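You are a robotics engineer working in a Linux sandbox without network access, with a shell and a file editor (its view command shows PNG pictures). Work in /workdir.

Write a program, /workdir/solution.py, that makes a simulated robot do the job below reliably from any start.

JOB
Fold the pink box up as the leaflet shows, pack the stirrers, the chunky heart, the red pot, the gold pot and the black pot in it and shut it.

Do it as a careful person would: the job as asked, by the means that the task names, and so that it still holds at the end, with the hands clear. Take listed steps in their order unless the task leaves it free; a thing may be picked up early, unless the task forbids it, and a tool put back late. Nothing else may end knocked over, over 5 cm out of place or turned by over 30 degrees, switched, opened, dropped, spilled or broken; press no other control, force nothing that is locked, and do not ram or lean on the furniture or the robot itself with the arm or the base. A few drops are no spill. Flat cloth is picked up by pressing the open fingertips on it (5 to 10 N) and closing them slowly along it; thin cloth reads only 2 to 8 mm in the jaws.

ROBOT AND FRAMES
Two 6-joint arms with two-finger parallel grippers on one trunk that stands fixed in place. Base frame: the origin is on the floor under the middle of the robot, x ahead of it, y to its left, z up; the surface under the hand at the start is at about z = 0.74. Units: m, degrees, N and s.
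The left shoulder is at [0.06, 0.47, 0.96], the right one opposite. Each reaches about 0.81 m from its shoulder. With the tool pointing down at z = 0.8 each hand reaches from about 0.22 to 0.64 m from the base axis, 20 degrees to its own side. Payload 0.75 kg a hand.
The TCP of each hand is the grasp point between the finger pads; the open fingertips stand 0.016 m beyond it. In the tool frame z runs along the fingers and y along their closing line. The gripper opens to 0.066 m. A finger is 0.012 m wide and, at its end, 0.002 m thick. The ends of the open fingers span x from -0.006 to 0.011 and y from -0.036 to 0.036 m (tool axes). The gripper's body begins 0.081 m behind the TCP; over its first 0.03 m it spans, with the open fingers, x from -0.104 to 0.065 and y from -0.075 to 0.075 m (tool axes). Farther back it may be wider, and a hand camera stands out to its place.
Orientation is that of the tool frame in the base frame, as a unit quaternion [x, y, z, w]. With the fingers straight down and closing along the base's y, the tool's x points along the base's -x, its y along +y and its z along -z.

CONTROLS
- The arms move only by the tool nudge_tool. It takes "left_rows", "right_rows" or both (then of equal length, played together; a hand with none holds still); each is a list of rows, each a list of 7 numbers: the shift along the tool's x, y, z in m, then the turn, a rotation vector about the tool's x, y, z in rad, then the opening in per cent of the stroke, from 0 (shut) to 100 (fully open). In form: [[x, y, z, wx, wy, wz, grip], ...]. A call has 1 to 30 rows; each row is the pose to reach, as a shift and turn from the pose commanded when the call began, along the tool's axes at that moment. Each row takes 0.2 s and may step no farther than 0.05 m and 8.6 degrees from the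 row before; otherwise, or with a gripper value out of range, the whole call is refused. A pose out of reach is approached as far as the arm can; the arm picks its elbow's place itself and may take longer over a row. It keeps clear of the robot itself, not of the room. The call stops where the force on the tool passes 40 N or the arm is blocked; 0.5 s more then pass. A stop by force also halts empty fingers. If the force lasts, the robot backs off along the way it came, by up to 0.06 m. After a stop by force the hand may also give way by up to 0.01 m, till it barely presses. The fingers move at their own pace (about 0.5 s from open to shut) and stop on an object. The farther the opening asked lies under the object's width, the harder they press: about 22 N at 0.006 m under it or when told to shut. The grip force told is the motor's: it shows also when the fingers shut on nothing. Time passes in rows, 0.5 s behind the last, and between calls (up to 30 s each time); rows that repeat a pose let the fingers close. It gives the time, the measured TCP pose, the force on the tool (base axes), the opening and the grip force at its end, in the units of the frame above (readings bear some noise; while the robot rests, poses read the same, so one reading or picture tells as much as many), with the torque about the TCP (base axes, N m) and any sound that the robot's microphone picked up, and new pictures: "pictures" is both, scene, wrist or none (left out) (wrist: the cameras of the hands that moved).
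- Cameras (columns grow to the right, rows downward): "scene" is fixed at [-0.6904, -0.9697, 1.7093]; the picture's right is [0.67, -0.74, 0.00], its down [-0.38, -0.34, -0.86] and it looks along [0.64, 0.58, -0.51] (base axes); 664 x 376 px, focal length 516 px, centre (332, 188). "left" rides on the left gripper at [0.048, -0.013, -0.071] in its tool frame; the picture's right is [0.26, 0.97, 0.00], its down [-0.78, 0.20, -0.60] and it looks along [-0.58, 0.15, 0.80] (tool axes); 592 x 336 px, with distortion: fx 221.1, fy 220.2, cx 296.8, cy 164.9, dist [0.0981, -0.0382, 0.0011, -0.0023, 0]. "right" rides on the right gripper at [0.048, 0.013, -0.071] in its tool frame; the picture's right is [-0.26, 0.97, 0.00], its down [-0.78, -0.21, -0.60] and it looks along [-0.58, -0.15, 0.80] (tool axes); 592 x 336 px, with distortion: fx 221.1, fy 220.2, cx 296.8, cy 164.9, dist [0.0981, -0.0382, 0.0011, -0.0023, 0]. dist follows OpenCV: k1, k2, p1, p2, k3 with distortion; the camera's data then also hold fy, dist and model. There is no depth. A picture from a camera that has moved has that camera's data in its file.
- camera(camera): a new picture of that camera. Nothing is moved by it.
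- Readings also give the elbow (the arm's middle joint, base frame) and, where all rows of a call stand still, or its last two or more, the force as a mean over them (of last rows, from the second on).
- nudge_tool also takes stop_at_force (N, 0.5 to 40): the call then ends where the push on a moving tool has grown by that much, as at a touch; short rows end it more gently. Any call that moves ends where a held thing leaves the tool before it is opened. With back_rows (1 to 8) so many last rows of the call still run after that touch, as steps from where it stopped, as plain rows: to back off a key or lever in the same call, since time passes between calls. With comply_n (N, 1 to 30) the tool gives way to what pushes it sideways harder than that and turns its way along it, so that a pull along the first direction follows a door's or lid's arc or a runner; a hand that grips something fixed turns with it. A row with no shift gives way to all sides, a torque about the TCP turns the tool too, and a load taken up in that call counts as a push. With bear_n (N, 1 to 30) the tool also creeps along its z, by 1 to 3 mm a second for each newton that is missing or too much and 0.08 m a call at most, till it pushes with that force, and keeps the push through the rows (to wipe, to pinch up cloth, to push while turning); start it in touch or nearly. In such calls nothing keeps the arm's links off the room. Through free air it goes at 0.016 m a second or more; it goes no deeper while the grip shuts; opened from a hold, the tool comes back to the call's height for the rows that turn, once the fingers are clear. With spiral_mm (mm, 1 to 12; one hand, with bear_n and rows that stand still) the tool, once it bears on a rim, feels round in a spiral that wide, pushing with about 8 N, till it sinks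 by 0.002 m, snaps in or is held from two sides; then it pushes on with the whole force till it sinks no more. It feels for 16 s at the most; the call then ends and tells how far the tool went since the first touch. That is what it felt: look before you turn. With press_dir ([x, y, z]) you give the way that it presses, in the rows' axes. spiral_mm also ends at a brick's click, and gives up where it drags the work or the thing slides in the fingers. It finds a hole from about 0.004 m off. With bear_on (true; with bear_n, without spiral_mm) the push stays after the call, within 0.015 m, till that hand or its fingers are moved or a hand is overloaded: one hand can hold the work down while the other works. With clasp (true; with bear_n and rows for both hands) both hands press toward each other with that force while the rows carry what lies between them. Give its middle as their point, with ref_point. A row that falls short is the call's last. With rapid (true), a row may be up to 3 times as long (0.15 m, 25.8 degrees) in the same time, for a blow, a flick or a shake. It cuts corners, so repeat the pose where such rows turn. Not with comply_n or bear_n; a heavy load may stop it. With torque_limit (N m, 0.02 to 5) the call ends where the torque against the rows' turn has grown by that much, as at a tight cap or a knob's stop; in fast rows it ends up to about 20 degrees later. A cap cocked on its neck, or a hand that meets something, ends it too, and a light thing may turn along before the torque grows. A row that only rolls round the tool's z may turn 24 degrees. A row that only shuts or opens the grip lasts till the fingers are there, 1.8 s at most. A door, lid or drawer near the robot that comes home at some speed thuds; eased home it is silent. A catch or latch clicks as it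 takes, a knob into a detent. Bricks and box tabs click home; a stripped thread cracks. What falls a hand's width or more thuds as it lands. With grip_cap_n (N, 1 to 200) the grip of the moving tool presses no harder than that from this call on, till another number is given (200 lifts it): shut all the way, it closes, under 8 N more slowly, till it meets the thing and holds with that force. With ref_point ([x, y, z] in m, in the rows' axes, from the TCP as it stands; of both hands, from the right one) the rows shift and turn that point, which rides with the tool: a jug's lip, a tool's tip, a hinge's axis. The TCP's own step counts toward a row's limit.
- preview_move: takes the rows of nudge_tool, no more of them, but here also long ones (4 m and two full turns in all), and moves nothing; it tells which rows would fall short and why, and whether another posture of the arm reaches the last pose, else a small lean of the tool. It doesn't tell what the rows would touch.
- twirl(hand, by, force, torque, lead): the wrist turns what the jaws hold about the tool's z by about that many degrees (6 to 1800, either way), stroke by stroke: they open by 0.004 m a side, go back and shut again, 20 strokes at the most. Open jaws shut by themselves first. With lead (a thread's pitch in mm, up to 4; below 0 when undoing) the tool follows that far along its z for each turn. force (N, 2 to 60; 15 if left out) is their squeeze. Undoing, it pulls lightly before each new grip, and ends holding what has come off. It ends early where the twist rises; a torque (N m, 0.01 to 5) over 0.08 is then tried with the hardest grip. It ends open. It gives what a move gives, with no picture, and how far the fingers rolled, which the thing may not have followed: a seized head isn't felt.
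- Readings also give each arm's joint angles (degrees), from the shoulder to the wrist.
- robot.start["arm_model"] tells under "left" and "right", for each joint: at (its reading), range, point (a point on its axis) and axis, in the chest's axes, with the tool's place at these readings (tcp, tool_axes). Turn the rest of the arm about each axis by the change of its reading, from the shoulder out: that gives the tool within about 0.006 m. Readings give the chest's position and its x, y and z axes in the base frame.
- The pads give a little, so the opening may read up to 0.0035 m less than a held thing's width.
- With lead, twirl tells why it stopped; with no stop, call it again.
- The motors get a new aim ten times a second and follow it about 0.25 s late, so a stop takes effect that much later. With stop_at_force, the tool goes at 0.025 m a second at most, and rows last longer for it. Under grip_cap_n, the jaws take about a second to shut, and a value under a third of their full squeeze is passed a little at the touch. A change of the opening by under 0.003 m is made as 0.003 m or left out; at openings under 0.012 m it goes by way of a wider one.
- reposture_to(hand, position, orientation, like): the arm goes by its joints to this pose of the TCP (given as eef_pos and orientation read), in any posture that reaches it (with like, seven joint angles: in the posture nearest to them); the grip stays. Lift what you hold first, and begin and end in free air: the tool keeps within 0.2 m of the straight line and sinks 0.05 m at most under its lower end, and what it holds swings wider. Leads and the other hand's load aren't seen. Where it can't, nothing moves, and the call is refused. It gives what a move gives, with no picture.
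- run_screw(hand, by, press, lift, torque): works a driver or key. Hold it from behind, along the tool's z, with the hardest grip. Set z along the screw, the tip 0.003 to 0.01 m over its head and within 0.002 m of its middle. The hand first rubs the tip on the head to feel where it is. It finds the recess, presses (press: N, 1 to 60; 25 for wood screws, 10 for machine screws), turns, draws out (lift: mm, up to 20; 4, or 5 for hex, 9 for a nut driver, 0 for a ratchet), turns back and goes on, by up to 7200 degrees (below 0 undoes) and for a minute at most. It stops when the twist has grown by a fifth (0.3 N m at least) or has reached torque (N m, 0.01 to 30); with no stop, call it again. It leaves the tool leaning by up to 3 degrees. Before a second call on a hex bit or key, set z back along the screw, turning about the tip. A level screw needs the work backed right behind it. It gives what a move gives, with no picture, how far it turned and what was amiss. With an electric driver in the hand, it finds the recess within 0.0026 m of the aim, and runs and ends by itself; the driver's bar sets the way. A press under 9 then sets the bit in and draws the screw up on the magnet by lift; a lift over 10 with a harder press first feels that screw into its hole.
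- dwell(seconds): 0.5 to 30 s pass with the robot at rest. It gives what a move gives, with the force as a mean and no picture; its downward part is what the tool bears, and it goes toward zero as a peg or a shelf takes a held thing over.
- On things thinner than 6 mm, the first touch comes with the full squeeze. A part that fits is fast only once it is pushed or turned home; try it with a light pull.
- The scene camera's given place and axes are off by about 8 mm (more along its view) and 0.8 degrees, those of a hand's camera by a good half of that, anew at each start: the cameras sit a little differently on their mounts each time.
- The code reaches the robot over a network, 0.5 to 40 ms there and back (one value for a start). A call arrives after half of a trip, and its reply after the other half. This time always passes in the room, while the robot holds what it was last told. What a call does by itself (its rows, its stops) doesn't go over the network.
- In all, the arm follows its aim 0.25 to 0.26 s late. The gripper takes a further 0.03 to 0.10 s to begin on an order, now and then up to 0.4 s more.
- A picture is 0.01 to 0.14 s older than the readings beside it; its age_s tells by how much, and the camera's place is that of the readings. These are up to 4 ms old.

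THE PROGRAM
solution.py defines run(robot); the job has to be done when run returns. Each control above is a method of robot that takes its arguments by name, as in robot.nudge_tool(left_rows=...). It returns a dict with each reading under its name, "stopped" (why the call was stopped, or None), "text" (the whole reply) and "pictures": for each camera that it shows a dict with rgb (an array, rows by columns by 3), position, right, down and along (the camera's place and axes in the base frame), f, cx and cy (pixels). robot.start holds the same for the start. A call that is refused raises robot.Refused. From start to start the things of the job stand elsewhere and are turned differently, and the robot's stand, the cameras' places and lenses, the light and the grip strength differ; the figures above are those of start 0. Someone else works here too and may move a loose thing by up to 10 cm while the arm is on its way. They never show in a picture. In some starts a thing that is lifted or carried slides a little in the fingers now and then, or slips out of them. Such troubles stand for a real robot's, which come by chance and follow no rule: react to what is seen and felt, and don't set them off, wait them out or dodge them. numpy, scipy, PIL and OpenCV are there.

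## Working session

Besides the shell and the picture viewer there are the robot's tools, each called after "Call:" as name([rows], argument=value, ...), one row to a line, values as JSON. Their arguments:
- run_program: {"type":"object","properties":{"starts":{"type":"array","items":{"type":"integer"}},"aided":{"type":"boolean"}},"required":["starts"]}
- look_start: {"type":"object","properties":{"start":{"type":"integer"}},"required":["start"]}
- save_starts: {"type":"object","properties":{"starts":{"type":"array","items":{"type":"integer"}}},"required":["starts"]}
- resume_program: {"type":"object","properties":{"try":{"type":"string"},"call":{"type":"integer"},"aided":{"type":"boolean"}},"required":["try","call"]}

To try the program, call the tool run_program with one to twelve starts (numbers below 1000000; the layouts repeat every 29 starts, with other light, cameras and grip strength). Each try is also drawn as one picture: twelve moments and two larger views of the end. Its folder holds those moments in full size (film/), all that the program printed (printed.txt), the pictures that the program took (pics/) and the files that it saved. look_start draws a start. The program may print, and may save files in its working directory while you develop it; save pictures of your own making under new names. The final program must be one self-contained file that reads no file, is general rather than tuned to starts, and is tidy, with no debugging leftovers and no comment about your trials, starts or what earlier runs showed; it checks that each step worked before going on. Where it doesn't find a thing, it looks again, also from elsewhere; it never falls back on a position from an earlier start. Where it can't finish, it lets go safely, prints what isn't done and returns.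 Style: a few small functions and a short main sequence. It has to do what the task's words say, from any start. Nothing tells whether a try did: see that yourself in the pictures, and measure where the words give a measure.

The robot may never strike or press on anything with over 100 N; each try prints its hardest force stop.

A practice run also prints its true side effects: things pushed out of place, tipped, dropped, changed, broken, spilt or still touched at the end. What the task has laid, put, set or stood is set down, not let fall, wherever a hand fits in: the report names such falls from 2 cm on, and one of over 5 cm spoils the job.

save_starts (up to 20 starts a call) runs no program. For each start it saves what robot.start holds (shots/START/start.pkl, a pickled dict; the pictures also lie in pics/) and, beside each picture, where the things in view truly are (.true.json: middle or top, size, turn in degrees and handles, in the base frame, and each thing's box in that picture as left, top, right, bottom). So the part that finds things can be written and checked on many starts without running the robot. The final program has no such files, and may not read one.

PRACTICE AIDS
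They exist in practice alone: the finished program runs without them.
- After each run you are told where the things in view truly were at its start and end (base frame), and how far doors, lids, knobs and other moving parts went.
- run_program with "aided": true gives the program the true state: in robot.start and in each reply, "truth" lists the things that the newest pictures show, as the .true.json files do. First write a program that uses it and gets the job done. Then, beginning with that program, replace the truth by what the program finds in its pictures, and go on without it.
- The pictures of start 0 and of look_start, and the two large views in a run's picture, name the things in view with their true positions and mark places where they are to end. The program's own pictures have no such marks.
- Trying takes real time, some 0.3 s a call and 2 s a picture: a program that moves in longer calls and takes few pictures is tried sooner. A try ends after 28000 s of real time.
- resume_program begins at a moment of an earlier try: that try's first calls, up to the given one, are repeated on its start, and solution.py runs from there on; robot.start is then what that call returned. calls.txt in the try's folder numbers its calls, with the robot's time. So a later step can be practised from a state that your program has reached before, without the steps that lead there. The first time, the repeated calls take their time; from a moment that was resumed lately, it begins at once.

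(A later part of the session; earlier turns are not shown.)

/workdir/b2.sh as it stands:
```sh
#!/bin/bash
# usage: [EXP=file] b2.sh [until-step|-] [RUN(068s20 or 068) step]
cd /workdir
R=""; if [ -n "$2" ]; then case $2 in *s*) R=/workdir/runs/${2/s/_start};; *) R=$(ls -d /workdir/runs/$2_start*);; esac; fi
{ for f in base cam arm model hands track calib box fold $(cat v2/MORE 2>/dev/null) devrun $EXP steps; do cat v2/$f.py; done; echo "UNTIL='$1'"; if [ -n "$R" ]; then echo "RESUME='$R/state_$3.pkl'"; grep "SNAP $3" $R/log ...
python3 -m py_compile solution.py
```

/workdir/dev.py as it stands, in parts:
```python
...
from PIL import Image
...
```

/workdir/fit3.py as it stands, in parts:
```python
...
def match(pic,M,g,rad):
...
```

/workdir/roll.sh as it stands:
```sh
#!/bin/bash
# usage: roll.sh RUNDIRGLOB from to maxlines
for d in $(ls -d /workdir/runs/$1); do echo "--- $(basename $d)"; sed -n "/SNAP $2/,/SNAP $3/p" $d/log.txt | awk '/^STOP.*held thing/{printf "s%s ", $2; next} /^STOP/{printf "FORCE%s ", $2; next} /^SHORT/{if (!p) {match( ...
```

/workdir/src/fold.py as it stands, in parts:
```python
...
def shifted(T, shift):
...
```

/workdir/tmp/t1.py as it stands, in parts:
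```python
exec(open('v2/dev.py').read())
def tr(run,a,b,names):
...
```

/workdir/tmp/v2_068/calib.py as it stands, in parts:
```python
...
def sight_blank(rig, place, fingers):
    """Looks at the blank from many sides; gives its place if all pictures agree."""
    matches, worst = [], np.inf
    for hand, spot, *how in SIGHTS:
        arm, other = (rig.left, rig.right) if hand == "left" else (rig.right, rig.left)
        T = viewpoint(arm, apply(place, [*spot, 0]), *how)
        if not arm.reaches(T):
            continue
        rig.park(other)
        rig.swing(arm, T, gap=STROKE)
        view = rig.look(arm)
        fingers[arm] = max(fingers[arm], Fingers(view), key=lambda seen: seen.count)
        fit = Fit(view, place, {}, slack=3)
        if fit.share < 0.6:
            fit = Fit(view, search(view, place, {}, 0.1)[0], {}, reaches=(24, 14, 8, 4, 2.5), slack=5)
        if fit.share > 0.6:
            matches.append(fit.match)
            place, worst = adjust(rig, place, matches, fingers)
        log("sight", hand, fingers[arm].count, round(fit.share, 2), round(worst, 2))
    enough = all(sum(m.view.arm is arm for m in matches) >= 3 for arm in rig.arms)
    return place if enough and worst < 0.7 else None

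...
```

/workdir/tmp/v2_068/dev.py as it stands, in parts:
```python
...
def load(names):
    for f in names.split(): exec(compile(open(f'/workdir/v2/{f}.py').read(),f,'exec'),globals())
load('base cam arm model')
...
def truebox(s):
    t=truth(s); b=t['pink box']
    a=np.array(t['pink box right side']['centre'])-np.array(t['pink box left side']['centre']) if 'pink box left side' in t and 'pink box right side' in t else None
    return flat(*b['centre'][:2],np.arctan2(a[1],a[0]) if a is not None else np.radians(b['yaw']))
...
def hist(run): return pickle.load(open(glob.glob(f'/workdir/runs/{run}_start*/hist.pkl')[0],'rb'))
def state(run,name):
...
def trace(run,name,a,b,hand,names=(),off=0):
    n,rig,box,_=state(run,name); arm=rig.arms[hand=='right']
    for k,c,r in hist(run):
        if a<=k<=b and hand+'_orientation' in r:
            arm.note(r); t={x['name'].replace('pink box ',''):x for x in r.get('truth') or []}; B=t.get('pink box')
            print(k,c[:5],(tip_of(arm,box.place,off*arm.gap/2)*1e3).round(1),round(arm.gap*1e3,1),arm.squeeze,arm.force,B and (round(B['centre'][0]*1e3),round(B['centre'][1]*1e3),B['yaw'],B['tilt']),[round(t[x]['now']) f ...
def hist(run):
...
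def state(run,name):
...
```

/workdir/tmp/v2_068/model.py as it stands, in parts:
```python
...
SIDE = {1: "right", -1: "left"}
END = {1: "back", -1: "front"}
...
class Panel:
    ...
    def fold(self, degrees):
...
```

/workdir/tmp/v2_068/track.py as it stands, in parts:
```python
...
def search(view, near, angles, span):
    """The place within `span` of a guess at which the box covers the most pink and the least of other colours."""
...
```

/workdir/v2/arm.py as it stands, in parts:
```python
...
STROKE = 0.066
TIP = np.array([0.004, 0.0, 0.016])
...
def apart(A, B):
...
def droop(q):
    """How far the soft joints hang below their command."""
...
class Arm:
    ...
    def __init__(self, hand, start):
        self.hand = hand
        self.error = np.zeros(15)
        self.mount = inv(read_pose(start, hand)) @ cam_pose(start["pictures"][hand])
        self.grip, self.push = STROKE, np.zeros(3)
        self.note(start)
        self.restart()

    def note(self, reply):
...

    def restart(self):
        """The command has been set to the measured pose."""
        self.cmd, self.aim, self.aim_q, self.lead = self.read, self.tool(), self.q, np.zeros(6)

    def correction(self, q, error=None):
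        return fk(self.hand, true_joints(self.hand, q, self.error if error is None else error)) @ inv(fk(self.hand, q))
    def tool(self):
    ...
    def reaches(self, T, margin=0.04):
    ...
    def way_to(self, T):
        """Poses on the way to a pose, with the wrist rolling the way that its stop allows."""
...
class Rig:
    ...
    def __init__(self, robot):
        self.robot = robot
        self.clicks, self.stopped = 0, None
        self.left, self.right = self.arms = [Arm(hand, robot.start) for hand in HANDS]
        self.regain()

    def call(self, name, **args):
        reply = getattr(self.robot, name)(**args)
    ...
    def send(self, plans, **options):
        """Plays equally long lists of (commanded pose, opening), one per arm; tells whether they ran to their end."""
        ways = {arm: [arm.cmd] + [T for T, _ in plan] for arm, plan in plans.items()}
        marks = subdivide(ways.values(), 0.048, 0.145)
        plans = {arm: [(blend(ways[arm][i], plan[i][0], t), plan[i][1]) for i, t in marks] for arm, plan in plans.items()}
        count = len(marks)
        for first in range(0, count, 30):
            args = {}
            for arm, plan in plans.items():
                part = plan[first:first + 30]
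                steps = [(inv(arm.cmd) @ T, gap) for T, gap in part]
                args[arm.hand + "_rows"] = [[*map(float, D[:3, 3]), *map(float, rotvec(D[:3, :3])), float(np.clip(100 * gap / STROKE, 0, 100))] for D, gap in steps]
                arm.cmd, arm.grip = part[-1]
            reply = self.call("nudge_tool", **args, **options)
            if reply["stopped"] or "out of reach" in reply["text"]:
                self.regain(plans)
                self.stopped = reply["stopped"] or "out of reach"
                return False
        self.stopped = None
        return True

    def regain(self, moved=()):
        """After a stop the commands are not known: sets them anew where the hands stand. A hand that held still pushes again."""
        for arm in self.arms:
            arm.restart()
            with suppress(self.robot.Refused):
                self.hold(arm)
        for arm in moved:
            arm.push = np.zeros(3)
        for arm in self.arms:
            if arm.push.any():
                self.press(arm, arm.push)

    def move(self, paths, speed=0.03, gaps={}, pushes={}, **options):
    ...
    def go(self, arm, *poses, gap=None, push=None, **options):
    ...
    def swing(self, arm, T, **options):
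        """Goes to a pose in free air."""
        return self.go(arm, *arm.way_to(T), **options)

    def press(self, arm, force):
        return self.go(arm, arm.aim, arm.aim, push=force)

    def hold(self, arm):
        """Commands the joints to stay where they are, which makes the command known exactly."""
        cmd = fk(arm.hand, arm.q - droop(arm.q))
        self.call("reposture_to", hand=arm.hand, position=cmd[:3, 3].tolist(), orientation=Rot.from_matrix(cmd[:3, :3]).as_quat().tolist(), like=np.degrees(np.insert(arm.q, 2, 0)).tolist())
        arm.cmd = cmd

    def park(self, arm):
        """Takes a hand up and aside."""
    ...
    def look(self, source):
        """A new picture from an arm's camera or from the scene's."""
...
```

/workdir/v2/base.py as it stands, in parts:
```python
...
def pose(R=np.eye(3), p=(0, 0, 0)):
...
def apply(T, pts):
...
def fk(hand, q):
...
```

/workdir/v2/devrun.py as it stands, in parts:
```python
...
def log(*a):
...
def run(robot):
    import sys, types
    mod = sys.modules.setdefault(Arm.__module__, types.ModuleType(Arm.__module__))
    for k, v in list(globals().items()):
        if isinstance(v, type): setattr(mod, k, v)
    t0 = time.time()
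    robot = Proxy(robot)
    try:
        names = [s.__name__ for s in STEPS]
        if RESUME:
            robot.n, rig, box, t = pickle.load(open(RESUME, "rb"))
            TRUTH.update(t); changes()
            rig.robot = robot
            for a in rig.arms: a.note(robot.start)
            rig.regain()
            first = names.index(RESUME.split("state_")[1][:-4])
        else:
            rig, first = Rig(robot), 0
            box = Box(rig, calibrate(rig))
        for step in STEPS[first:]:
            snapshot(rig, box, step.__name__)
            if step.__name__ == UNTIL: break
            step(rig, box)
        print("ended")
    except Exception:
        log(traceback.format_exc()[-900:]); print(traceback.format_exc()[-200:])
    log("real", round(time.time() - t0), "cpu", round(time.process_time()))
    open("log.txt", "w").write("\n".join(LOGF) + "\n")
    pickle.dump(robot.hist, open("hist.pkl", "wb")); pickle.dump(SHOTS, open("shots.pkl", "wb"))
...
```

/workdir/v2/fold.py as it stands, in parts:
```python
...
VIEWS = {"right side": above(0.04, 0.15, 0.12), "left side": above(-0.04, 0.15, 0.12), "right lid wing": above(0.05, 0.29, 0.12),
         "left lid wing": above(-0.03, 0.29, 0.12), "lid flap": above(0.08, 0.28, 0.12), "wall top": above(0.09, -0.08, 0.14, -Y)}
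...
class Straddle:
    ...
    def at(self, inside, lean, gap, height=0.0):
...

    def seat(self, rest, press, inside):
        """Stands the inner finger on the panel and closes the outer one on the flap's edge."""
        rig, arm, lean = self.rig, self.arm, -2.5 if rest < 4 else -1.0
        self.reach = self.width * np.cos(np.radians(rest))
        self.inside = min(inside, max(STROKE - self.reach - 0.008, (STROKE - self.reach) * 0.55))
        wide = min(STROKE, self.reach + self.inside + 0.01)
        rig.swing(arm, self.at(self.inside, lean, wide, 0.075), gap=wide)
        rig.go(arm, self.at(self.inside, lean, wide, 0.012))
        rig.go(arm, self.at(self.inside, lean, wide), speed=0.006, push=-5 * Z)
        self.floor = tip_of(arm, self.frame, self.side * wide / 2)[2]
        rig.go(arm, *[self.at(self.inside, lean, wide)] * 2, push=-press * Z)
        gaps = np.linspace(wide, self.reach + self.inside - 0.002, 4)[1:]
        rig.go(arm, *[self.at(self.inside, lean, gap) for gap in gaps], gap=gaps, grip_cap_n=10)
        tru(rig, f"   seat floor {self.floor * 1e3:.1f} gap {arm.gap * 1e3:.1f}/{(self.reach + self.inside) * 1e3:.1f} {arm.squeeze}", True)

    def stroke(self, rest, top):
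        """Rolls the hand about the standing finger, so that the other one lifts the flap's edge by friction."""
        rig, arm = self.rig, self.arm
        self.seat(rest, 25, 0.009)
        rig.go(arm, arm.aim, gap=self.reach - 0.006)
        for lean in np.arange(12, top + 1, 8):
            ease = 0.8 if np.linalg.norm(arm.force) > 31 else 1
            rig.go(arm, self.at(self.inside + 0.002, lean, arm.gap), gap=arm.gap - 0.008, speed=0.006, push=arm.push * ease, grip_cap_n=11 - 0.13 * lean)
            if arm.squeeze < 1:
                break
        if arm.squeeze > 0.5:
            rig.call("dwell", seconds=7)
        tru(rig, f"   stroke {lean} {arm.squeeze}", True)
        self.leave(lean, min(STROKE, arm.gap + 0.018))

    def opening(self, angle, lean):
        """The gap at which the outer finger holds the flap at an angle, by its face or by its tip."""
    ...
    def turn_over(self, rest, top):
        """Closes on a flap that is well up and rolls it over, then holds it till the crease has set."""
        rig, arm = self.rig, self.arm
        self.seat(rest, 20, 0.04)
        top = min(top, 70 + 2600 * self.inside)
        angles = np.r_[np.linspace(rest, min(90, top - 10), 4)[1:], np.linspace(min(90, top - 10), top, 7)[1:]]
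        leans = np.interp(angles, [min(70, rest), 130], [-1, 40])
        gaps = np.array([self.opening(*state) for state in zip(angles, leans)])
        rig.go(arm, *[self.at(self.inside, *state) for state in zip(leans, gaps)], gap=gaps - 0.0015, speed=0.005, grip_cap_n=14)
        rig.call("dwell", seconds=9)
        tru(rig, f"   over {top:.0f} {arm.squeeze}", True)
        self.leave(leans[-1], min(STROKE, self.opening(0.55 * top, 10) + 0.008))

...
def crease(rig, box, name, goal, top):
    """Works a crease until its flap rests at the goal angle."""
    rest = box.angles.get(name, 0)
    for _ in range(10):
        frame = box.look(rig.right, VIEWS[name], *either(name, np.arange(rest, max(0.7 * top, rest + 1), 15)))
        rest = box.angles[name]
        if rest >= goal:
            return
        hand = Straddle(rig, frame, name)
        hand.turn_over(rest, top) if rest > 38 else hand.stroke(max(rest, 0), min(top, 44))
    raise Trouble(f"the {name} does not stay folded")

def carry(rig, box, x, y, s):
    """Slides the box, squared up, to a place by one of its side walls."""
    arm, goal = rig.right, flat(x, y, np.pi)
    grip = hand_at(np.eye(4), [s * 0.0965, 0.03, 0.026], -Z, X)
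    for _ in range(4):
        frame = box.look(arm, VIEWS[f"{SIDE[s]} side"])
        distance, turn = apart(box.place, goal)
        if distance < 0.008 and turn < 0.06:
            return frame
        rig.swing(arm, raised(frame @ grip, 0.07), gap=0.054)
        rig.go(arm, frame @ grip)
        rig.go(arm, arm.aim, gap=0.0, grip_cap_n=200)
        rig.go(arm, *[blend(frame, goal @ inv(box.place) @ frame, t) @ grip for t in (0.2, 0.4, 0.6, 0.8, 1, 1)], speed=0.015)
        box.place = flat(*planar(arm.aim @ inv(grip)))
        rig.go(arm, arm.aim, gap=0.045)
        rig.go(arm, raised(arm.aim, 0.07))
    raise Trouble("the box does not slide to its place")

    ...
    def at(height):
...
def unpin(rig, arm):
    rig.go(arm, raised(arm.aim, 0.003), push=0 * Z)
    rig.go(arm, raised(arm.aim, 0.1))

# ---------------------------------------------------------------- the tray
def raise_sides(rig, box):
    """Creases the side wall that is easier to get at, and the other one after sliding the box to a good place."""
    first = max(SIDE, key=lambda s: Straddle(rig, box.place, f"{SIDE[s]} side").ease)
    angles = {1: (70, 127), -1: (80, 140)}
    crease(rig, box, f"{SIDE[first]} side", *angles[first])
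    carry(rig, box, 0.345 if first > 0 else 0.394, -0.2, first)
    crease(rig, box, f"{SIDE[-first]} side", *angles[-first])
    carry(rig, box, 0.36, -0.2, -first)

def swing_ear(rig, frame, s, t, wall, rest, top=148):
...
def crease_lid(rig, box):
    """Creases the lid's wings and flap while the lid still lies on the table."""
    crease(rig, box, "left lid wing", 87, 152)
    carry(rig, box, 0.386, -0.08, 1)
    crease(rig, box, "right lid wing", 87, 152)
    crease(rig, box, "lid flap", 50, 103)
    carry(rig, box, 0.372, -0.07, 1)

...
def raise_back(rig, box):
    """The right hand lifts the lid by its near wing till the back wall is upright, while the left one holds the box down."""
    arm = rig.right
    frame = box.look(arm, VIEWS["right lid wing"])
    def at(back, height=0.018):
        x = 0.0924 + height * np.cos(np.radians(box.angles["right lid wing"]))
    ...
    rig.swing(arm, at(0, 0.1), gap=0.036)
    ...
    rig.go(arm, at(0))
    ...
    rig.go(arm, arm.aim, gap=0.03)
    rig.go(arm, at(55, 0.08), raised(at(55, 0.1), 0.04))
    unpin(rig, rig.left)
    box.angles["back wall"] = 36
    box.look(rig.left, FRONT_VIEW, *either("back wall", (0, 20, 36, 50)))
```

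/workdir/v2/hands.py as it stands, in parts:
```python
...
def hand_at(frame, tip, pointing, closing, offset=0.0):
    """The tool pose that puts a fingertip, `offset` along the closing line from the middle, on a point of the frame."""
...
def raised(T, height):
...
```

```bash
cd /workdir && for d in runs/07[13]_*; do echo -n "$(basename $d): "; grep "^sight" $d/log.txt | awk '{printf "%s ", $5}'; echo; done; sed -n '/SNAP crease_lid/,$p' runs/073_start9/log.txt | cut -c1-120 | grep -v "^ " | tail -22
```

```text
071_start2: 0.09 0.1 0.14 0.21 0.36 0.35 0.35 0.34 0.4 0.41 0.5 
071_start21: 0.11 0.12 0.18 0.2 0.2 0.2 0.23 0.31 0.29 0.34 0.32 
071_start23: 0.08 0.11 0.12 0.15 0.18 0.19 0.19 0.23 0.38 0.65 0.66 
071_start25: 0.08 0.09 0.11 0.12 0.21 0.21 0.21 0.21 0.28 0.29 0.3 
071_start6: 0.1 0.1 0.15 0.16 0.18 0.18 0.22 0.33 0.61 0.38 0.38 
071_start8: 0.12 0.12 0.1 0.18 0.26 0.26 0.28 0.29 0.29 0.41 0.41 
073_start10: 0.09 0.11 0.22 0.19 0.19 0.19 0.28 0.29 0.44 0.54 0.55 
073_start12: 0.1 0.12 0.15 0.14 0.27 0.27 0.27 0.35 0.34 0.37 0.37 
073_start14: 0.09 0.12 0.15 0.14 0.24 0.24 0.26 0.26 0.26 0.26 0.41 
073_start15: 0.1 0.1 0.12 0.16 0.17 0.2 0.25 0.35 0.44 0.37 0.38 
073_start4: 0.09 0.09 0.21 0.26 0.26 0.26 0.27 0.28 0.3 0.38 0.38 
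073_start5: 0.11 0.15 0.22 0.28 0.37 0.36 0.36 0.38 0.4 0.41 1.05 0.12 0.18 0.32 0.32 0.42 0.44 0.44 0.43 0.45 0.87 1.24 0.08 0.27 0.3 0.42 0.64 0.71 0.72 0.69 0.71 0.7 1.34 
073_start7: 0.05 0.15 0.13 0.18 0.28 0.29 0.29 0.28 0.31 0.36 0.37 
073_start9: 0.09 0.09 0.12 0.16 0.32 0.32 0.32 0.32 0.31 0.34 0.34 
[461] #40r 0.85 [397 -76 180] [ 2 -3 -1] RLW:49/49
[466]    seat floor 2.1 gap 55.6/58.0 0.0  
STOP 468 stopped (right hand): the force on the tool passed its limit at 40 N (the readings are fro
[468]    over 148 0.7 RLW=146 
[473] #41r 0.75 [404 -71 184] [ 2 -3 -1] RLW:82/82
[478]    seat floor 16.0 gap 42.7/45.8 0.0  
[480]    over 152 1.7 RLW=92 
[485] #42r 0.74 [412 -64 190] [ 2 -3  0] RLW:83/82
[490]    seat floor 14.5 gap 45.0/45.3 0.1  
[492]    over 152 0.6 RLW=100 
[497] #43r 0.73 [420 -57 195] [ 1 -3 -1] RLW:83/82
[502]    seat floor 12.8 gap 43.4/45.2 0.0  
[504]    over 152 1.4 RLW=104 
[509] #44r 0.75 [428 -49 200] [ 1 -4  0] RLW:83/82
[514]    seat floor 10.8 gap 45.7/45.2 0.0  
[516]    over 152 0.0 RLW=105 
[521] #45r 0.74 [437 -41 205] [ 1 -3 -1] RLW:83/82
[526]    seat floor 9.5 gap 42.7/45.2 0.0  
state in zip(leans, gaps)], gap=gaps - 0.0015, speed=0.005, grip_cap_n=14)
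<run_path>.Trouble: the right arm does not reach [ 0.479 -0.259  0.773]

real 614 cpu 39
```

```bash
cd /workdir && cat > tmp/a1.py <<'EOF'
exec(open('v2/dev.py').read())
run=sys.argv[1]; a,b=int(sys.argv[3]),int(sys.argv[4]); hand=sys.argv[5] if len(sys.argv)>5 else 'right'
n,rig,box,_=state(run,sys.argv[2]); arm=rig.arms[hand=='right']
names=sys.argv[6].split(',') if len(sys.argv)>6 else []
for k,c,r in hist(run):
    if a<=k<=b and hand+'_orientation' in r:
        arm.note(r); t={x['name'].replace('pink box ',''):x for x in r.get('truth') or []}; B=t.get('pink box')
        print(k,c[:5],(apply(arm.tool(),TIP)*1e3-[0,0,740]).round().astype(int),round(arm.gap*1e3,1),arm.squeeze,arm.force.round().astype(int),B and (round(B['centre'][0]*1e3),round(B['centre'][1]*1e3),B['yaw'],B['tilt']),[round(t[x]['now']) for x in names if x in t], (r['stopped'] or '')[:30])
EOF
python3 tmp/a1.py 073s9 crease_lid 461 480 right 'right lid wing,lid'; sed -n '467,471p' runs/073_start9/calls.txt | cut -c1-100; python3 - <<'EOF'
import pickle
h=pickle.load(open('/workdir/runs/073_start9/hist.pkl','rb'))
for k,c,r in h:
    if k in (468,469,470): print(k,c,r['text'][:520].replace('\n',' | '))
EOF
```

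```text
462 nudge [ 302 -298   76] 65.5 0.1 [2 0 3] (395, -73, -179.0, 0) [49, 0] 
463 nudge [ 302 -297   15] 65.5 0.0 [2 0 3] (395, -73, -179.0, 0) [49, 0] 
464 nudge [ 300 -299    2] 65.0 0.1 [-1 -2 14] (395, -73, -179.0, 0) [48, 0] 
465 nudge [ 300 -299    2] 65.3 0.1 [-2  0 26] (395, -73, -179.0, 0) [48, 0] 
466 nudge [ 305 -299    2] 55.6 0.0 [-10  -5  26] (395, -73, -179.0, 0) [48, 0] 
467 nudge [ 329 -298    7] 11.5 0.0 [-19  -8  35] (395, -73, -179.0, 0) [155, 0] 
468 dwell [ 328 -298    9] 14.5 0.7 [3 2 3] (395, -73, -179.0, 0) [146, 0] stopped (right hand): the forc
469 nudge [ 323 -298   14] 14.5 0.7 [-2 -1 -3] (399, -71, -177.0, 0) [113, 0] 
470 nudge [ 303 -297   28] 51.7 0.0 [ 7  3 -5] (402, -68, -175.0, 0) [82, 0] 
471 nudge [ 304 -296  100] 51.7 0.0 [ 6  3 -3] (402, -68, -175.0, 0) [82, 0] 
472 nudge [ 346 -365  137] 65.8 0.0 [-2  2 -5] (402, -68, -175.0, 0) [82, 0] 
474 nudge [ 336 -296   94] 54.7 0.0 [-6 -5  2] (402, -68, -175.0, 0) [82, 0] 
475 nudge [ 331 -297   33] 54.7 0.1 [3 0 4] (402, -68, -175.0, 0) [82, 0] 
476 nudge [ 329 -299   18] 54.7 0.1 [2 0 3] (402, -68, -175.0, 0) [82, 0] 
477 nudge [ 323 -303   24] 54.7 0.0 [ 4  1 -5] (402, -68, -175.0, 0) [82, 0] 
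478 nudge [ 327 -302   22] 42.7 0.0 [-7 -2  3] (402, -68, -175.0, 0) [82, 0] 
479 nudge [ 358 -294   23] 18.1 1.7 [-7 -2  6] (411, -59, -169.0, 0) [92, 0] 
480 dwell [ 358 -294   23] 18.1 1.7 [-4 -1  6] (411, -59, -169.0, 0) [92, 0] 
467 920.2 s nudge_tool
468 920.8 s dwell
469 921.7 s nudge_tool
470 924.0 s nudge_tool
471 925.2 s nudge_tool
468 dwell time: 920.8 | left_eef_pos: [0.2982, 0.2805, 0.9814] | left_orientation: [0.385, 0.923, 0.018, -0.009] | left_contact_force: [-0.2, 0.8, 0.0] | left_mean force: [0.36, 0.03, -0.1] | left_wrist_torque: [-0.03, -0.03, 0.0] | left_finger_gap: 0.0503 | left_gripper_force: 0.0 | left_joint angles: [39.6, -7.1, 0.0, 113.4, -1.7, 75.3, -5.4] | left_elbow: [0.077, 0.4563, 1.2648] | right_eef_pos: [0.3381, -0.2901, 0.76] | right_orientation: [-0.656, 0.673, 0.236, -0.246] | right_contact_force: [2.9, 2.0, 3.1] | right_mean force: [-18.61, -8.72, 33.
469 nudge_tool time: 921.7 | left_eef_pos: [0.2982, 0.2804, 0.9814] | left_orientation: [0.385, 0.923, 0.018, -0.009] | left_contact_force: [0.8, -0.3, -0.6] | left_wrist_torque: [0.02, -0.01, 0.0] | left_finger_gap: 0.0503 | left_gripper_force: 0.1 | left_joint angles: [39.6, -7.1, 0.0, 113.4, -1.7, 75.3, -5.4] | left_elbow: [0.077, 0.4563, 1.2648] | right_eef_pos: [0.3329, -0.2904, 0.7653] | right_orientation: [-0.652, 0.669, 0.247, -0.258] | right_contact_force: [-2.3, -1.3, -3.1] | right_wrist_torque: [0.01, -0.2, 0.03] | right_finger_gap: 0.0145 | righ
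470 nudge_tool time: 924.0 | left_eef_pos: [0.2982, 0.2804, 0.9814] | left_orientation: [0.385, 0.923, 0.018, -0.009] | left_contact_force: [0.3, 0.3, 0.4] | left_wrist_torque: [0.01, 0.0, -0.01] | left_finger_gap: 0.0503 | left_gripper_force: 0.0 | left_joint angles: [39.6, -7.1, 0.0, 113.4, -1.7, 75.3, -5.4] | left_elbow: [0.077, 0.4563, 1.2648] | right_eef_pos: [0.3068, -0.2897, 0.7836] | right_orientation: [-0.693, 0.711, 0.085, -0.086] | right_contact_force: [7.2, 2.6, -5.3] | right_wrist_torque: [0.03, 0.13, 0.1] | right_finger_gap: 0.0517 | right_gri
```

```bash
cd /workdir && cat > tmp/seq.py <<'EOF'
import re,sys,glob
for d in sorted(glob.glob('/workdir/runs/'+sys.argv[1])):
    out=[];last=None
    for l in open(d+'/log.txt'):
        m=re.search(r'#\d+r [\d.]+ \[ *(-?\d+) +(-?\d+) +(\d+)\].* (RS|LS|WT|LLW|RLW|LF):(-?\d+)/(-?\d+) *$',l)
        if m and (m[4]!=last): out.append(' | '+m[4]); last=m[4]
        if m: out.append(m[6])
        m=re.search(r'(stroke|over) (\d+)',l)
        if m: out.append('('+m[1][0]+m[2]+')')
        if l.startswith('STOP') and last: out.append('!' if 'force' in l else '?')
        if 'SNAP' in l: last=None
    print(d.split('/')[-1][9:],' '.join(out).replace(' (','(').replace(') ',')').replace('  ',' ')[:420])
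EOF
python3 tmp/seq.py '073_*'
```

```text
10  | RS 0(s44)26(s44)41(o120)68(o127)79 | LS 0(s44)26(s44)54(o140)82 | WT -0(s36)11 | LLW 0(s28)9(s44)35(s12)40(o138)89 | RLW 0(s12)0(s44)28(s44)48(o147)95 | LF 0(s44)30(s36)47(o103)60
12  | RS 0(s44)26(s44)45(o127)76 | LS 0(s28)10(s44)33(s12)38(o116)67(o140)83 | WT -0(s36)11 | LLW 0(s28)9(s44)34(s12)39(o134)86(o152)96 | RLW 0(s44)29(s44)54(o152)96 | LF 0(s44)28(s44)48(o103)59
14  | RS 0(s44)26 ? ?(s44)44(o126)73 | LS 0(s36)12(s44)34(s12)40(o118)69(o140)? 82 | WT -0(s36)11 | LLW 0(s28)7(s44)31(s12)38(o134)85(o152)97 | RLW 0(s12)0 !(s28)8(s44)33(s12)37(s12)40 !(o137)72(o152)95 | LF 0(s44)28(s44)56
15  | LS 0(s44)24(s44)40(o118)67(o140)? 84 | RS 0 ?(s44)20(s44)38(o117)67(o127)78 | WT -0(s36)12 | LLW -0(s36)13(s44)37(o135)85(o152)96 | RLW 0(s44)28(s44)44(o141)89 | LF 0(s44)26(s44)40(o103)60
4  | RS 0(s44)17(s44)34(s12)37(s12)40(o119)68
5 
7  | RS 0(s44)24(s44)42(o121)69(o127)77 | LS 0(s28)8(s44)31(s12)36(s12)40(o118)67(o140)83 | WT -0(s36)11 | LLW 0(s20)4(s44)28(s44)57(o152)95 | RLW 0(s12)1(s36)11(s44)34(s12)39 !(o135)63(o152)96 | LF 0(s44)28 ?(s44)49(o103)59
9  | RS 0(s44)18(s44)38(s12)38(o117)67(o127)75 | LS 0(s36)13(s44)36(s12)40(o118)67(o140)83 | WT -0(s36)10 | LLW 0(s28)10(s44)32(s12)38(o135)78(o152)97 | RLW 0(s28)6(s44)30(s36)49 !(o148)82(o152)82(o152)82(o152)82(o152)82
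```

```bash
cd /workdir && cat > tmp/seq2.py <<'EOF'
import re,sys,glob
rows=[]
for d in sorted(glob.glob('/workdir/runs/07[123]_*')):
    rest=None
    for l in open(d+'/log.txt'):
        m=re.search(r'#\d+r [\d.]+ \[.* (RS|LS|WT|LLW|RLW|LF):(-?\d+)/(-?\d+) *$',l)
        if m: rest=(m[1],int(m[3]))
        m=re.search(r'seat floor \S+ gap ([\d.]+)/([\d.]+) ([\d.]+)',l)
        if m and rest: seat=(round(float(m[1])-float(m[2]),1),float(m[3]))
        m=re.search(r'(stroke|over) (\d+)',l)
        if m and rest and 26<=rest[1]<=38: rows.append((rest[1],rest[0],seat[1],m[1][0]+m[2]))
print(' '.join(f'{r[0]}{r[1]}:{r[2]:.0f}{r[3]}' for r in sorted(rows)))
EOF
python3 tmp/seq2.py
```

```text
26LF:0s44 26LS:1s44 26LS:5s44 26RS:0s44 26RS:0s44 26RS:0s44 26RS:0s44 26RS:0s44 26RS:0s44 26RS:0s44 26RS:1s44 27LF:0s28 27LF:0s44 27LF:0s44 27LS:3s44 27RLW:0s44 27RLW:0s44 27RS:1s44 28LF:0s36 28LF:0s44 28LF:0s44 28LF:0s44 28LF:4s44 28LLW:0s44 28RLW:0s44 28RLW:0s44 29LS:4s12 29RLW:1s44 30LF:0s36 30RLW:0s36 31LLW:8s12 31LS:4s12 32LLW:5s12 32LLW:6o129 32RLW:0o128 32RLW:0o127 33LLW:9o130 33LS:1o110 33LS:5s12 33RLW:0o128 33RLW:0o128 33RLW:0s12 34LLW:0o130 34LLW:0s12 34LLW:5o131 34LS:2s12 34LS:4s12 34RLW:0s12 34RS:0s12 34RS:0s12 35LLW:3o130 35LLW:3s12 35LS:2o113 36LS:0o113 36LS:2s12 36LS:3s12 36RS:0o113 37LF:0o103 37LLW:0o135 37RLW:0s12 37RS:0o115 37RS:0s12 37RS:0o115 38LLW:1o135 38LLW:2o134 38LS:2o117 38LS:3o116 38LS:3o116 38RS:0o117 38RS:0s12 38RS:0s12 38RS:1o117
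```

```bash
cd /workdir && python3 tmp/seq.py '071_*' | grep -o -E "(RS|LS|LLW|RLW|LF)?[^|]*3[2-7][ !?]*\(o[^|]*" | cut -c1-100
```

```text
 RS 0(s44)17(s44)37(o115)67(o127)78 
 LLW 0(s28)8(s44)35(o130)82(o152)97 
 RLW 0(s28)7(s44)32 !(o127)32 !(o128)33(o128)78(o152)96 
 LS 0(s44)16(s44)36(o113)65(o127)78 
 LS 0(s36)10(s44)33(o110)62(o127)78 
 LLW 0(s28)9(s44)34(o130)83(o152)97 
 LS 0(s36)15(s44)35(o113)65(o127)81 
 LLW 0(s28)11(s44)33(o130)70(o152)96 
 RS 0 ?(s44)18(s44)37(o115)64(o127)79 
 LLW 0(s20)2(s36)14(s44)34(o131)80(o152)95 
 LF 0(s44)27(s28)37(o103)58
 RS 0 ?(s44)20(s44)! 36(o113)66(o127)79 
 LLW 0(s28)9(s44)32(o129)80(o152)95 
 RLW 0(s28)10(s44)33 !(o128)41 !(o137)72(o152)94 
```

```bash
cd /workdir && cat tmp/k4.py | head -30; python3 tmp/a1.py 073s15 raise_back 497 519 right 'back wall,lid' | cut -c1-120; python3 tmp/a1.py 073s15 raise_back 499 506 left | cut -c1-100
```

```text
__name__='x'; exec(open('tmp/k3.py').read())
for bx,by in ((0.386,-0.075),(0.386,-0.065)):
  F=flat(bx,by,np.pi)
  for xl,ll in ((-0.065,10),):
    L=hand_at(F,[xl,-0.083,0.013],slant(-X,ll),-Y); print(bx,by,xl,Q('left',L),[round(np.degrees(r.left.motors(L)[2])) for r in rigs])
    for x,ly,lx,cl in ((0.08,22,13,-X),(0.08,18,16,-X-0.3*Y),(0.08,18,18,-X-0.5*Y),(0.08,15,20,-X-0.5*Y),(0.08,15,18,-X-0.4*Y),(0.08,20,20,-X-0.6*Y)):
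        top=lambda h: hand_at(F,[x,-0.081,h],slant(-Y,ly)+slant(-X,lx)+Z,cl)
        cs=[];ps=[];q6=[];q5=[]
        for rig in rigs:
            l,r=rig.arms; 
            Ts=[cmd(r,top(0.08)),cmd(r,top(0.055),-33*Z)]
            cs.append(min(clear2(cmd(l,L),T,0.014) for T in Ts)); ps.append(min(plat(T) for T in Ts)); q6.append(np.degrees(r.motors(top(0.055))[5])); q5.append(np.degrees(r.motors(top(0.055))[4]))
        e=(inv(F)@top(0.055))[:3,0]; e*=np.sign(e[1])
        print('  ',x,ly,lx,cl,np.round([min(cs),max(cs)]),np.round([min(ps),max(ps)]),np.round([min(q6),max(q6)]),round(min(q5)),e.round(2))
497 nudge [ 287 -253  102] 36.0 0.0 [-5 -7  1] (379, -69, -180.0, 0) [0, 0] 
498 nudge [ 287 -252  102] 36.0 0.1 [-5 -5  1] (379, -69, -180.0, 0) [0] 
499 nudge [ 287 -252  102] 36.0 0.0 [-4 -5  2] (379, -69, -180.0, 0) [] 
500 nudge [ 288 -252  102] 36.0 0.0 [-4 -5  1] (379, -69, -180.0, 0) [] 
501 nudge [ 288 -251  102] 36.0 0.1 [-4 -5  1] (377, -67, -179.0, 0) [] 
502 nudge [ 286 -251   20] 36.0 0.0 [2 1 4] (377, -67, -179.0, 0) [0] 
503 nudge [ 286 -253   19] 2.1 14.4 [0 0 5] (377, -67, -179.0, 0) [0] 
504 nudge [ 286 -168   98] 2.1 14.8 [ -8 -16   1] (379, -61, 179.0, 1) [0] 
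505 nudge [ 285 -145   98] 2.1 15.0 [ -9 -18   3] (379, -59, 179.0, 0) [0] 
506 repos [ 285 -144   98] 2.1 14.3 [ -8 -16   2] (380, -59, 178.0, 0) [0] 
507 repos [ 285 -143   98] 2.1 14.5 [ 4 11 -1] (382, -55, 178.0, 0) [5] 
508 nudge [ 283 -141   96] 2.1 14.6 [ 2  9 -4] (380, -50, 178.0, 0) [6] 
509 dwell [ 283 -142   96] 2.1 14.5 [ 2  5 -4] (380, -50, 178.0, 0) [6] 
510 nudge [ 284 -190   84] 2.4 15.1 [  8  17 -12] (380, -51, 179.0, 0) [0] 
511 nudge [ 286 -195   88] 30.3 0.1 [ 5  9 -5] (379, -51, 179.0, 0) [] 
512 nudge [ 287 -130  176] 30.3 0.1 [-1 -3 -4] (379, -51, 179.0, 0) [25] 
513 nudge [ 287 -129  177] 30.3 0.0 [-1 -4 -5] (380, -51, 179.0, 0) [25] 
514 repos [ 287 -129  178] 30.3 0.1 [ 0 -3 -4] (380, -51, 179.0, 0) [25] 
516 nudge [ 287 -129  178] 30.3 0.1 [ 0 -3 -5] (379, -51, 179.0, 0) [25] 
517 repos [ 287 -129  178] 30.3 0.1 [ 0 -2 -4] (379, -51, 179.0, 0) [25] 
519 nudge [ 283 -126  179] 30.3 0.1 [ 1  1 -3] (375, -18, -180.0, 0) [-2] 
499 nudge [410 -58  34] 0.0 25.3 [-1  2  3] (379, -69, -180.0, 0) [] 
500 nudge [406 -57  15] 0.0 25.5 [1 0 3] (379, -69, -180.0, 0) [] 
501 nudge [394 -42   5] 0.0 25.2 [  8 -12   3] (377, -67, -179.0, 0) [] 
502 nudge [394 -42   5] 0.0 25.0 [  7 -12   3] (377, -67, -179.0, 0) [] 
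503 nudge [394 -41   5] 0.0 24.9 [  7 -10   3] (377, -67, -179.0, 0) [] 
504 nudge [397 -36   6] 0.0 25.1 [ 2 -1  7] (379, -61, 179.0, 1) [] 
505 nudge [398 -35   5] 0.0 24.9 [2 0 7] (379, -59, 179.0, 0) [] 
506 repos [398 -35   5] 0.0 25.4 [-2  5  0] (380, -59, 178.0, 0) [] 
```

```bash
cd /workdir && python3 tmp/a1.py 073s15 raise_back 495 498 left | cut -c1-60; python3 tmp/a1.py 073s10 raise_back 494 501 left | cut -c1-90;  python3 tmp/a1.py 073s7 raise_back 554 562 left | cut -c1-90; grep -c . runs/073_start15/log.txt; grep -E "^(STOP|SHORT)" runs/073_start15/log.txt | cut -c1-90 | head -8; grep repos runs/073_start15/calls.txt | head -30 | awk '{printf "%s ", $1}'
```

```text
495 nudge [299 275 234] 50.1 0.0 [0 0 1] (379, -69, -180.0, 
497 nudge [299 275 234] 50.1 0.0 [0 0 0] (379, -69, -180.0, 
498 nudge [406 -56 121] 0.0 25.3 [-8 14  0] (379, -69, -180.
494 nudge [296 275 227] 50.5 0.1 [0 0 0] (372, -73, 180.0, 0) [] 
495 nudge [397 -55 102] 0.0 18.0 [-8 14  2] (372, -73, 180.0, 0) [] 
496 nudge [397 -56  18] 0.0 18.2 [ 2 -3  3] (372, -73, 180.0, 0) [] 
497 nudge [395 -55   5] 0.0 18.0 [-4  6 11] (373, -75, 180.0, 0) [] 
498 nudge [393 -53   5] 0.0 18.1 [ 5 -8 14] (371, -72, 180.0, 0) [] 
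499 nudge [393 -53   5] 0.0 18.3 [ 4 -7 14] (371, -72, 180.0, 0) [] 
500 nudge [393 -52   4] 0.0 17.8 [ 5 -8 16] (371, -72, 180.0, 0) [] 
501 nudge [393 -52   4] 0.0 18.1 [ 3 -6 16] (370, -71, 180.0, 0) [] 
554 nudge [298 274 230] 50.2 0.2 [0 1 0] (377, -73, -180.0, 0) [] 
555 nudge [397 -57 102] 0.0 22.6 [-8 13  1] (377, -73, -180.0, 0) [] 
556 nudge [398 -57  17] 0.0 22.4 [ 2 -3  4] (377, -73, -180.0, 0) [] 
557 nudge [396 -56   4] 0.0 23.4 [-8 11 10] (378, -73, -180.0, 0) [] 
558 nudge [395 -54   4] 0.0 22.1 [ 1 -4 17] (377, -72, -180.0, 0) [] 
559 nudge [394 -53   4] 0.0 22.6 [ 2 -3 16] (377, -71, -180.0, 0) [] 
560 nudge [394 -53   4] 0.0 22.7 [ 3 -5 16] (376, -71, -180.0, 0) [] 
561 nudge [394 -53   4] 0.0 23.1 [ 3 -4 18] (376, -71, -180.0, 0) [] 
562 nudge [394 -53   4] 0.0 22.4 [ 2 -4 17] (376, -70, -180.0, 0) [] 
140
SHORT 27 ["right hand out of reach, approached as far as the arm can: row 8 (row 8: the ar
STOP 86 stopped in row 1 (right hand): the held thing left the tool; the commanded pose is
STOP 115 stopped in row 3 (right hand): the held thing left the tool; the commanded pose i
SHORT 321 ['right hand out of reach, approached as far as the arm can: row 2 (row 2: the a
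SHORT 505 ['right hand out of reach, approached as far as the arm can: row 6 (row 6: the a
SHORT 513 ['left hand out of reach, approached as far as the arm can: row 2 (row 2: the ar
SHORT 516 ['left hand out of reach, approached as far as the arm can: row 1 (row 1: the ar
1 2 28 29 87 88 116 117 322 505 506 513 515 
```

```bash
cd /workdir && for s in 7 10 12 14 15 9; do echo "-- $s"; grep -B1 -E "^SHORT" runs/073_start$s/log.txt | grep -v "^--" | sed 's/out of reach, approached as far as the arm can//' | cut -c1-110 | head -6; done; ./roll.sh 073_start15 roll_inner crease_lid 22 | cut -c1-110 | tail -12
```

```text
-- 7
[407] #36r 0.85 [380 -83 178] [-4  2  0] RLW:-0/0
SHORT 411 ["right hand : row 1 (row 1: the arm would meet the robot's body; short by 0.006 m and 1.0 degrees)"
[563]    back held RLW=91 
SHORT 567 ['left hand : row 2 (row 2: the arm would meet the other arm; short by 0.02 m and 3.0 degrees)']
SHORT 570 ['left hand : row 1 (row 1: the arm would meet the other arm; short by 0.044 m and 2.0 degrees)']
SHORT 573 ['left hand : row 1 (row 1: the arm would meet the other arm; short by 0.04 m and 2.0 degrees)']
-- 10
[375] #33r 0.84 [384 -78 178] [0 4 1] RLW:0/0
SHORT 379 ["right hand : row 1 (row 1: the arm would meet the robot's body; short by 0.004 m and 1.0 degrees)"
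[503]    back held RLW=91 
SHORT 507 ['left hand : row 2 (row 2: the arm would meet the other arm; short by 0.014 m and 2.0 degrees)']
-- 12
[511]    back held RLW=91 
SHORT 515 ['left hand : row 2 (row 2: the arm would meet the other arm; short by 0.015 m and 2.0 degrees)']
SHORT 518 ['left hand : row 1 (row 1: the arm would meet the other arm; short by 0.046 m and 2.0 degrees)']
SHORT 521 ['left hand : row 1 (row 1: the arm would meet the other arm; short by 0.041 m and 2.0 degrees)']
[524] #46l 0.50 [375 -72 179] [ -2 -15  -1] RLW:97/90 BW:20/36
SHORT 525 ['left hand : row 1 (row 1: the arm would meet the other arm; short by 0.039 m and 2.0 degrees)']
-- 14
[396] #35r 0.83 [382 -80 180] [ 4 -2 -1] RLW:-1/0
SHORT 400 ["right hand : row 2 (row 2: the arm would meet the robot's body; short by 0.009 m and 1.0 degrees)"
-- 15
sight left 98 0.74 0.37
SHORT 27 ["right hand : row 8 (row 8: the arm would meet the robot's body; short by 0.032 m and 4.0 degrees)"]
[319] free FW91 WT92 IW87 LS90 RS90 t 0 L [-68. -81.  18.] 20.1 0.0 R [ 84.3 -76.5  53.7] 32.6
SHORT 321 ['right hand : row 2 (row 2: the arm would meet the other arm; short by 0.011 m and 0.0 degrees)']
[496] #44r 0.85 [378 -70 181] [-1 -1  0] 
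SHORT 505 ['right hand : row 6 (row 6: the arm would meet the other arm; short by 0.003 m and 1.0 degrees)']
-- 9
[300] roll (33, 33) [29 26] 0.0411 1.3 [-0.7 0.8 7 ] FW=88 IW=56 RS=89 WT=87 
[303] roll (15, 13) [20 13] 0.0204 15.3 [-11.1 17.7 3.9] IW=77 
[305] pinched 0.0081 [-0.0678 -0.0807 0.0139] IW=110 WT=70 
[310] loose FW90 WT70 IW109 LS88 RS88 t 0 L [-68 -81 14] 13.2 0.0 R [82.7 -81.8 62.6] 4.6
[313] pressed FW91 WT69 IW109 LS88 RS88 t 0 L [-68 -81 14] 13.5 0.3 R [82.9 -79.4 56.2] 28.2
[314] closed FW90 WT71 IW109 LS88 RS88 t 0 L [-67 -82 17] 8.1 33.1 R [84.1 -79.2 56 ] 28.9
[316] again FW90 WT72 IW108 LS88 RS88 t 1 L [-67 -82 17] 8.1 33.1 R [84.1 -79.2 55.9] 29.2
HEARD 317 click, click
[317] open FW91 WT90 IW90 LS89 RS89 t 0 L [-67 -81 18] 14.1 0.1 R [84.3 -76.7 54 ] 28.7
[319] free FW91 WT92 IW87 LS90 RS90 t 0 L [-68 -81 18] 20.1 0.0 R [84.3 -76.5 53.7] 32.6
SHORT321(can: row 2 (row 2: the arm would meet the other arm) [328] #27r 0.80 [384 -76 181] [-2 0 0] LS:92/90 
== SNAP crease_lid 328
```

```bash
cd /workdir && python3 - <<'EOF'
def sub(p,*pairs):
    s=open(p).read()
    for a,b in pairs:
        assert s.count(a)==1,(p,a,s.count(a))
        s=s.replace(a,b)
    open(p,'w').write(s)
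open('tmp/sub.py','w').write('''def sub(p,*pairs):
    s=open(p).read()
    for a,b in pairs:
        assert s.count(a)==1,(p,a,s.count(a))
        s=s.replace(a,b)
    open(p,'w').write(s)
''')
sub('v2/arm.py',
('''        self.grip, self.push = STROKE, np.zeros(3)
        self.note(start)
        self.restart()
''','''        self.grip, self.push, self.known = STROKE, np.zeros(3), False
        self.note(start)
'''),
('''    def restart(self):
        """The command has been set to the measured pose."""
        self.cmd, self.aim, self.aim_q, self.lead = self.read, self.tool(), self.q, np.zeros(6)

''',''),
('''        self.regain()

    def call''','''        self.regain(self.arms)

    def call'''),
('''                self.regain(plans)
                self.stopped''','''                self.regain(plans, *([self.arms] if reply["stopped"] else []))
                self.stopped'''),
('''    def regain(self, moved=()):
        """After a stop the commands are not known: sets them anew where the hands stand. A hand that held still pushes again."""
        for arm in self.arms:
            arm.restart()
            with suppress(self.robot.Refused):
                self.hold(arm)
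        for arm in moved:
            arm.push = np.zeros(3)
        for arm in self.arms:
            if arm.push.any():
                self.press(arm, arm.push)
''','''    def regain(self, halted, others=()):
        """After a stop the commands are not known: sets them anew where the hands stand. The other hands then push again."""
        for arm in self.arms:
            if arm in halted or arm in others:
                self.hold(arm)
        for arm in halted:
            arm.push = np.zeros(3)
        for arm in others:
            if arm.push.any():
                self.press(arm, arm.push)

    def wait(self, seconds):
        stopped = self.call("dwell", seconds=seconds)["stopped"]
        if stopped:
            self.regain([arm for arm in self.arms if arm.hand in stopped], self.arms)
'''),
('''        """Goes to a pose in free air."""
        return self.go(arm, *arm.way_to(T), **options)
''','''        """Goes to a pose in free air."""
        if not arm.known:
            self.hold(arm)
        done = self.go(arm, *arm.way_to(T), **options)
        if apart(arm.tool(), T)[0] > 0.009: log("OFF", self.robot.n, arm.hand, (arm.tool() - T)[:3, 3])
        return done
'''),
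('''        """Commands the joints to stay where they are, which makes the command known exactly."""
        cmd = fk(arm.hand, arm.q - droop(arm.q))
        self.call("reposture_to", hand=arm.hand, position=cmd[:3, 3].tolist(), orientation=Rot.from_matrix(cmd[:3, :3]).as_quat().tolist(), like=np.degrees(np.insert(arm.q, 2, 0)).tolist())
        arm.cmd = cmd
''','''        """Commands the joints to stay where they are, which makes the command known exactly; in a tight spot that is refused."""
        arm.cmd, arm.aim, arm.aim_q, arm.lead, arm.known = arm.read, arm.tool(), arm.q, np.zeros(6), False
        cmd = fk(arm.hand, arm.q - droop(arm.q))
        with suppress(self.robot.Refused):
            self.call("reposture_to", hand=arm.hand, position=cmd[:3, 3].tolist(), orientation=Rot.from_matrix(cmd[:3, :3]).as_quat().tolist(), like=np.degrees(np.insert(arm.q, 2, 0)).tolist())
            arm.cmd, arm.known = cmd, True
'''))
sub('v2/devrun.py',('rig.regain()','rig.regain(rig.arms)'))
sub('v2/calib.py',('worst < 0.7','worst < 2'))
import re
for f in ('fold','shut'):
    s=open(f'v2/{f}.py').read(); s=re.sub(r'rig\.call\("dwell", seconds=(\d+)\)',r'rig.wait(\1)',s); open(f'v2/{f}.py','w').write(s)
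sub('v2/fold.py',
('''        for lean in np.arange(12, top + 1, 8):
            ease = 0.8 if np.linalg.norm(arm.force) > 31 else 1
            rig.go(arm, self.at(self.inside + 0.002, lean, arm.gap), gap=arm.gap - 0.008, speed=0.006, push=arm.push * ease, grip_cap_n=11 - 0.13 * lean)
''','''        for lean in np.arange(12, min(top, self.most_lean()) + 1, 8):
            rig.go(arm, self.at(self.inside + 0.002, lean, arm.gap), gap=arm.gap - 0.008, speed=0.006, push=self.push(), grip_cap_n=11 - 0.13 * lean)
'''),
('''    def seat(self, rest, press, inside):
        """Stands the inner finger on the panel and closes the outer one on the flap's edge."""
        rig, arm, lean = self.rig, self.arm, -2.5 if rest < 4 else -1.0
''','''    def most_lean(self):
        return next((lean for lean in range(44, 12, -4) if self.arm.reaches(self.at(self.inside + 0.004, lean, 0.02))), 12)

    def push(self):
        """The push of the standing finger, eased where the reading nears the robot's limit."""
        self.press *= 0.8 if np.linalg.norm(self.arm.force) > 31 else 1
        return -self.press * Z

    def seat(self, rest, press, inside):
        """Stands the inner finger on the panel and closes the outer one on the flap's edge."""
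        rig, arm, lean, self.press = self.rig, self.arm, -2.5 if rest < 4 else -1.0, press
'''),
('''        leans = np.interp(angles, [min(70, rest), 130], [-1, 40])
        gaps = np.array([self.opening(*state) for state in zip(angles, leans)])
        rig.go(arm, *[self.at(self.inside, *state) for state in zip(leans, gaps)], gap=gaps - 0.0015, speed=0.005, grip_cap_n=14)
''','''        leans = np.interp(angles, [min(70, rest), 130], [-1, min(40, self.most_lean())])
        gaps = np.array([self.opening(*state) for state in zip(angles, leans)])
        for part in np.split(np.arange(9), [3, 5, 7]):
            rig.go(arm, *[self.at(self.inside, leans[i], gaps[i]) for i in part], gap=gaps[part] - 0.0015, speed=0.005, push=self.push(), grip_cap_n=14)
'''),
('if rest > 38 else','if rest > 33 else'),
('''    grip = hand_at(np.eye(4), [s * 0.0965, 0.03, 0.026], -Z, X)
    for _ in range(4):
        frame = box.look(arm, VIEWS[f"{SIDE[s]} side"])
''','''    wall, grip = f"{SIDE[s]} side", hand_at(np.eye(4), [s * 0.0965, 0.03, 0.026], -Z, X)
    for _ in range(4):
        frame = box.look(arm, VIEWS[wall])
'''),
('''        rig.swing(arm, raised(frame @ grip, 0.07), gap=0.054)
        rig.go(arm, frame @ grip)
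        rig.go(arm, arm.aim, gap=0.0, grip_cap_n=200)
''','''        astride = frame @ shifted(grip, s * X * max(0.051 * np.cos(np.radians(box.angles[wall])) - 0.018, 0))
        rig.swing(arm, raised(astride, 0.07), gap=0.054)
        rig.go(arm, astride)
        rig.go(arm, frame @ grip, gap=0.0, grip_cap_n=200)
'''),
('''    rig.go(arm, raised(arm.aim, 0.003), push=0 * Z)
    rig.go(arm, raised(arm.aim, 0.1))
''','''    rig.go(arm, raised(arm.aim, 0.003), push=0 * Z)
    rig.go(arm, raised(arm.aim @ pose(p=-0.06 * Z), 0.045))
'''),
('''    angles = {1: (70, 127), -1: (80, 140)}
    crease(rig, box, f"{SIDE[first]} side", *angles[first])
    carry(rig, box, 0.345 if first > 0 else 0.394, -0.2, first)
    crease(rig, box, f"{SIDE[-first]} side", *angles[-first])
    carry(rig, box, 0.36, -0.2, -first)
''','''    goals, tops, places = {1: 72, -1: 80}, {1: 127, -1: 140}, {1: 0.394, -1: 0.345}
    crease(rig, box, f"{SIDE[first]} side", 62, tops[first])
    for s in (-first, first):
        if box.angles.get(f"{SIDE[s]} side", 0) < goals[s]:
            carry(rig, box, places[s], -0.2, -s)
            crease(rig, box, f"{SIDE[s]} side", goals[s], tops[s])
    carry(rig, box, 0.36, -0.2, -first)
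'''),
('''    carry(rig, box, 0.386, -0.08, 1)
''','''    carry(rig, box, 0.404, -0.08, 1)
'''),
('''    rig.go(arm, at(55, 0.08), raised(at(55, 0.1), 0.04))
    unpin(rig, rig.left)
''','''    rig.go(arm, at(55, 0.04), raised(at(55, 0.04), 0.07))
    rig.park(arm)
    unpin(rig, rig.left)
'''))
EOF
grep -n "restart\|regain" v2/*.py | cut -c1-140
```

```text
v2/arm.py:113:        self.regain(self.arms)
v2/arm.py:138:                self.regain(plans, *([self.arms] if reply["stopped"] else []))
v2/arm.py:144:    def regain(self, halted, others=()):
v2/arm.py:158:            self.regain([arm for arm in self.arms if arm.hand in stopped], self.arms)
v2/devrun.py:86:            rig.regain(rig.arms)
```

```bash
cd /workdir && sed -i 's/self.regain(plans, \*(\[self.arms\] if reply\["stopped"\] else \[\]))/self.regain(plans, self.arms if reply["stopped"] else ())/' v2/arm.py && ./b2.sh - && cat > sum.sh <<'EOF'
#!/bin/bash
for d in $(ls -dt /workdir/runs/*_start* | head -$1 | sort -t t -k3 -n); do echo "--- $(basename $d): $(grep SNAP $d/log.txt | awk '{printf "%s@%s ", substr($3,1,7), $4}') $(tail -1 $d/log.txt)"; awk '/^STOP.*held thing/{printf "s%s ", $2} /^STOP/&&!/held thing/{printf "FORCE%s ", $2} /^SHORT/{n++; if (n<7) {match($0,/the arm[^;]*/); printf "SHORT%s(%s,%s) ", $2, substr($3,3,1), substr($0,RSTART+19,RLENGTH-19)}} /^OFF/{m++; if (m<6) printf "OFF%s%s ", $2, substr($3,1,1)} END{print ""}' $d/log.txt; grep -E "Trouble|Error" $d/log.txt | tail -1; done
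EOF
```

```text
(no output)
```

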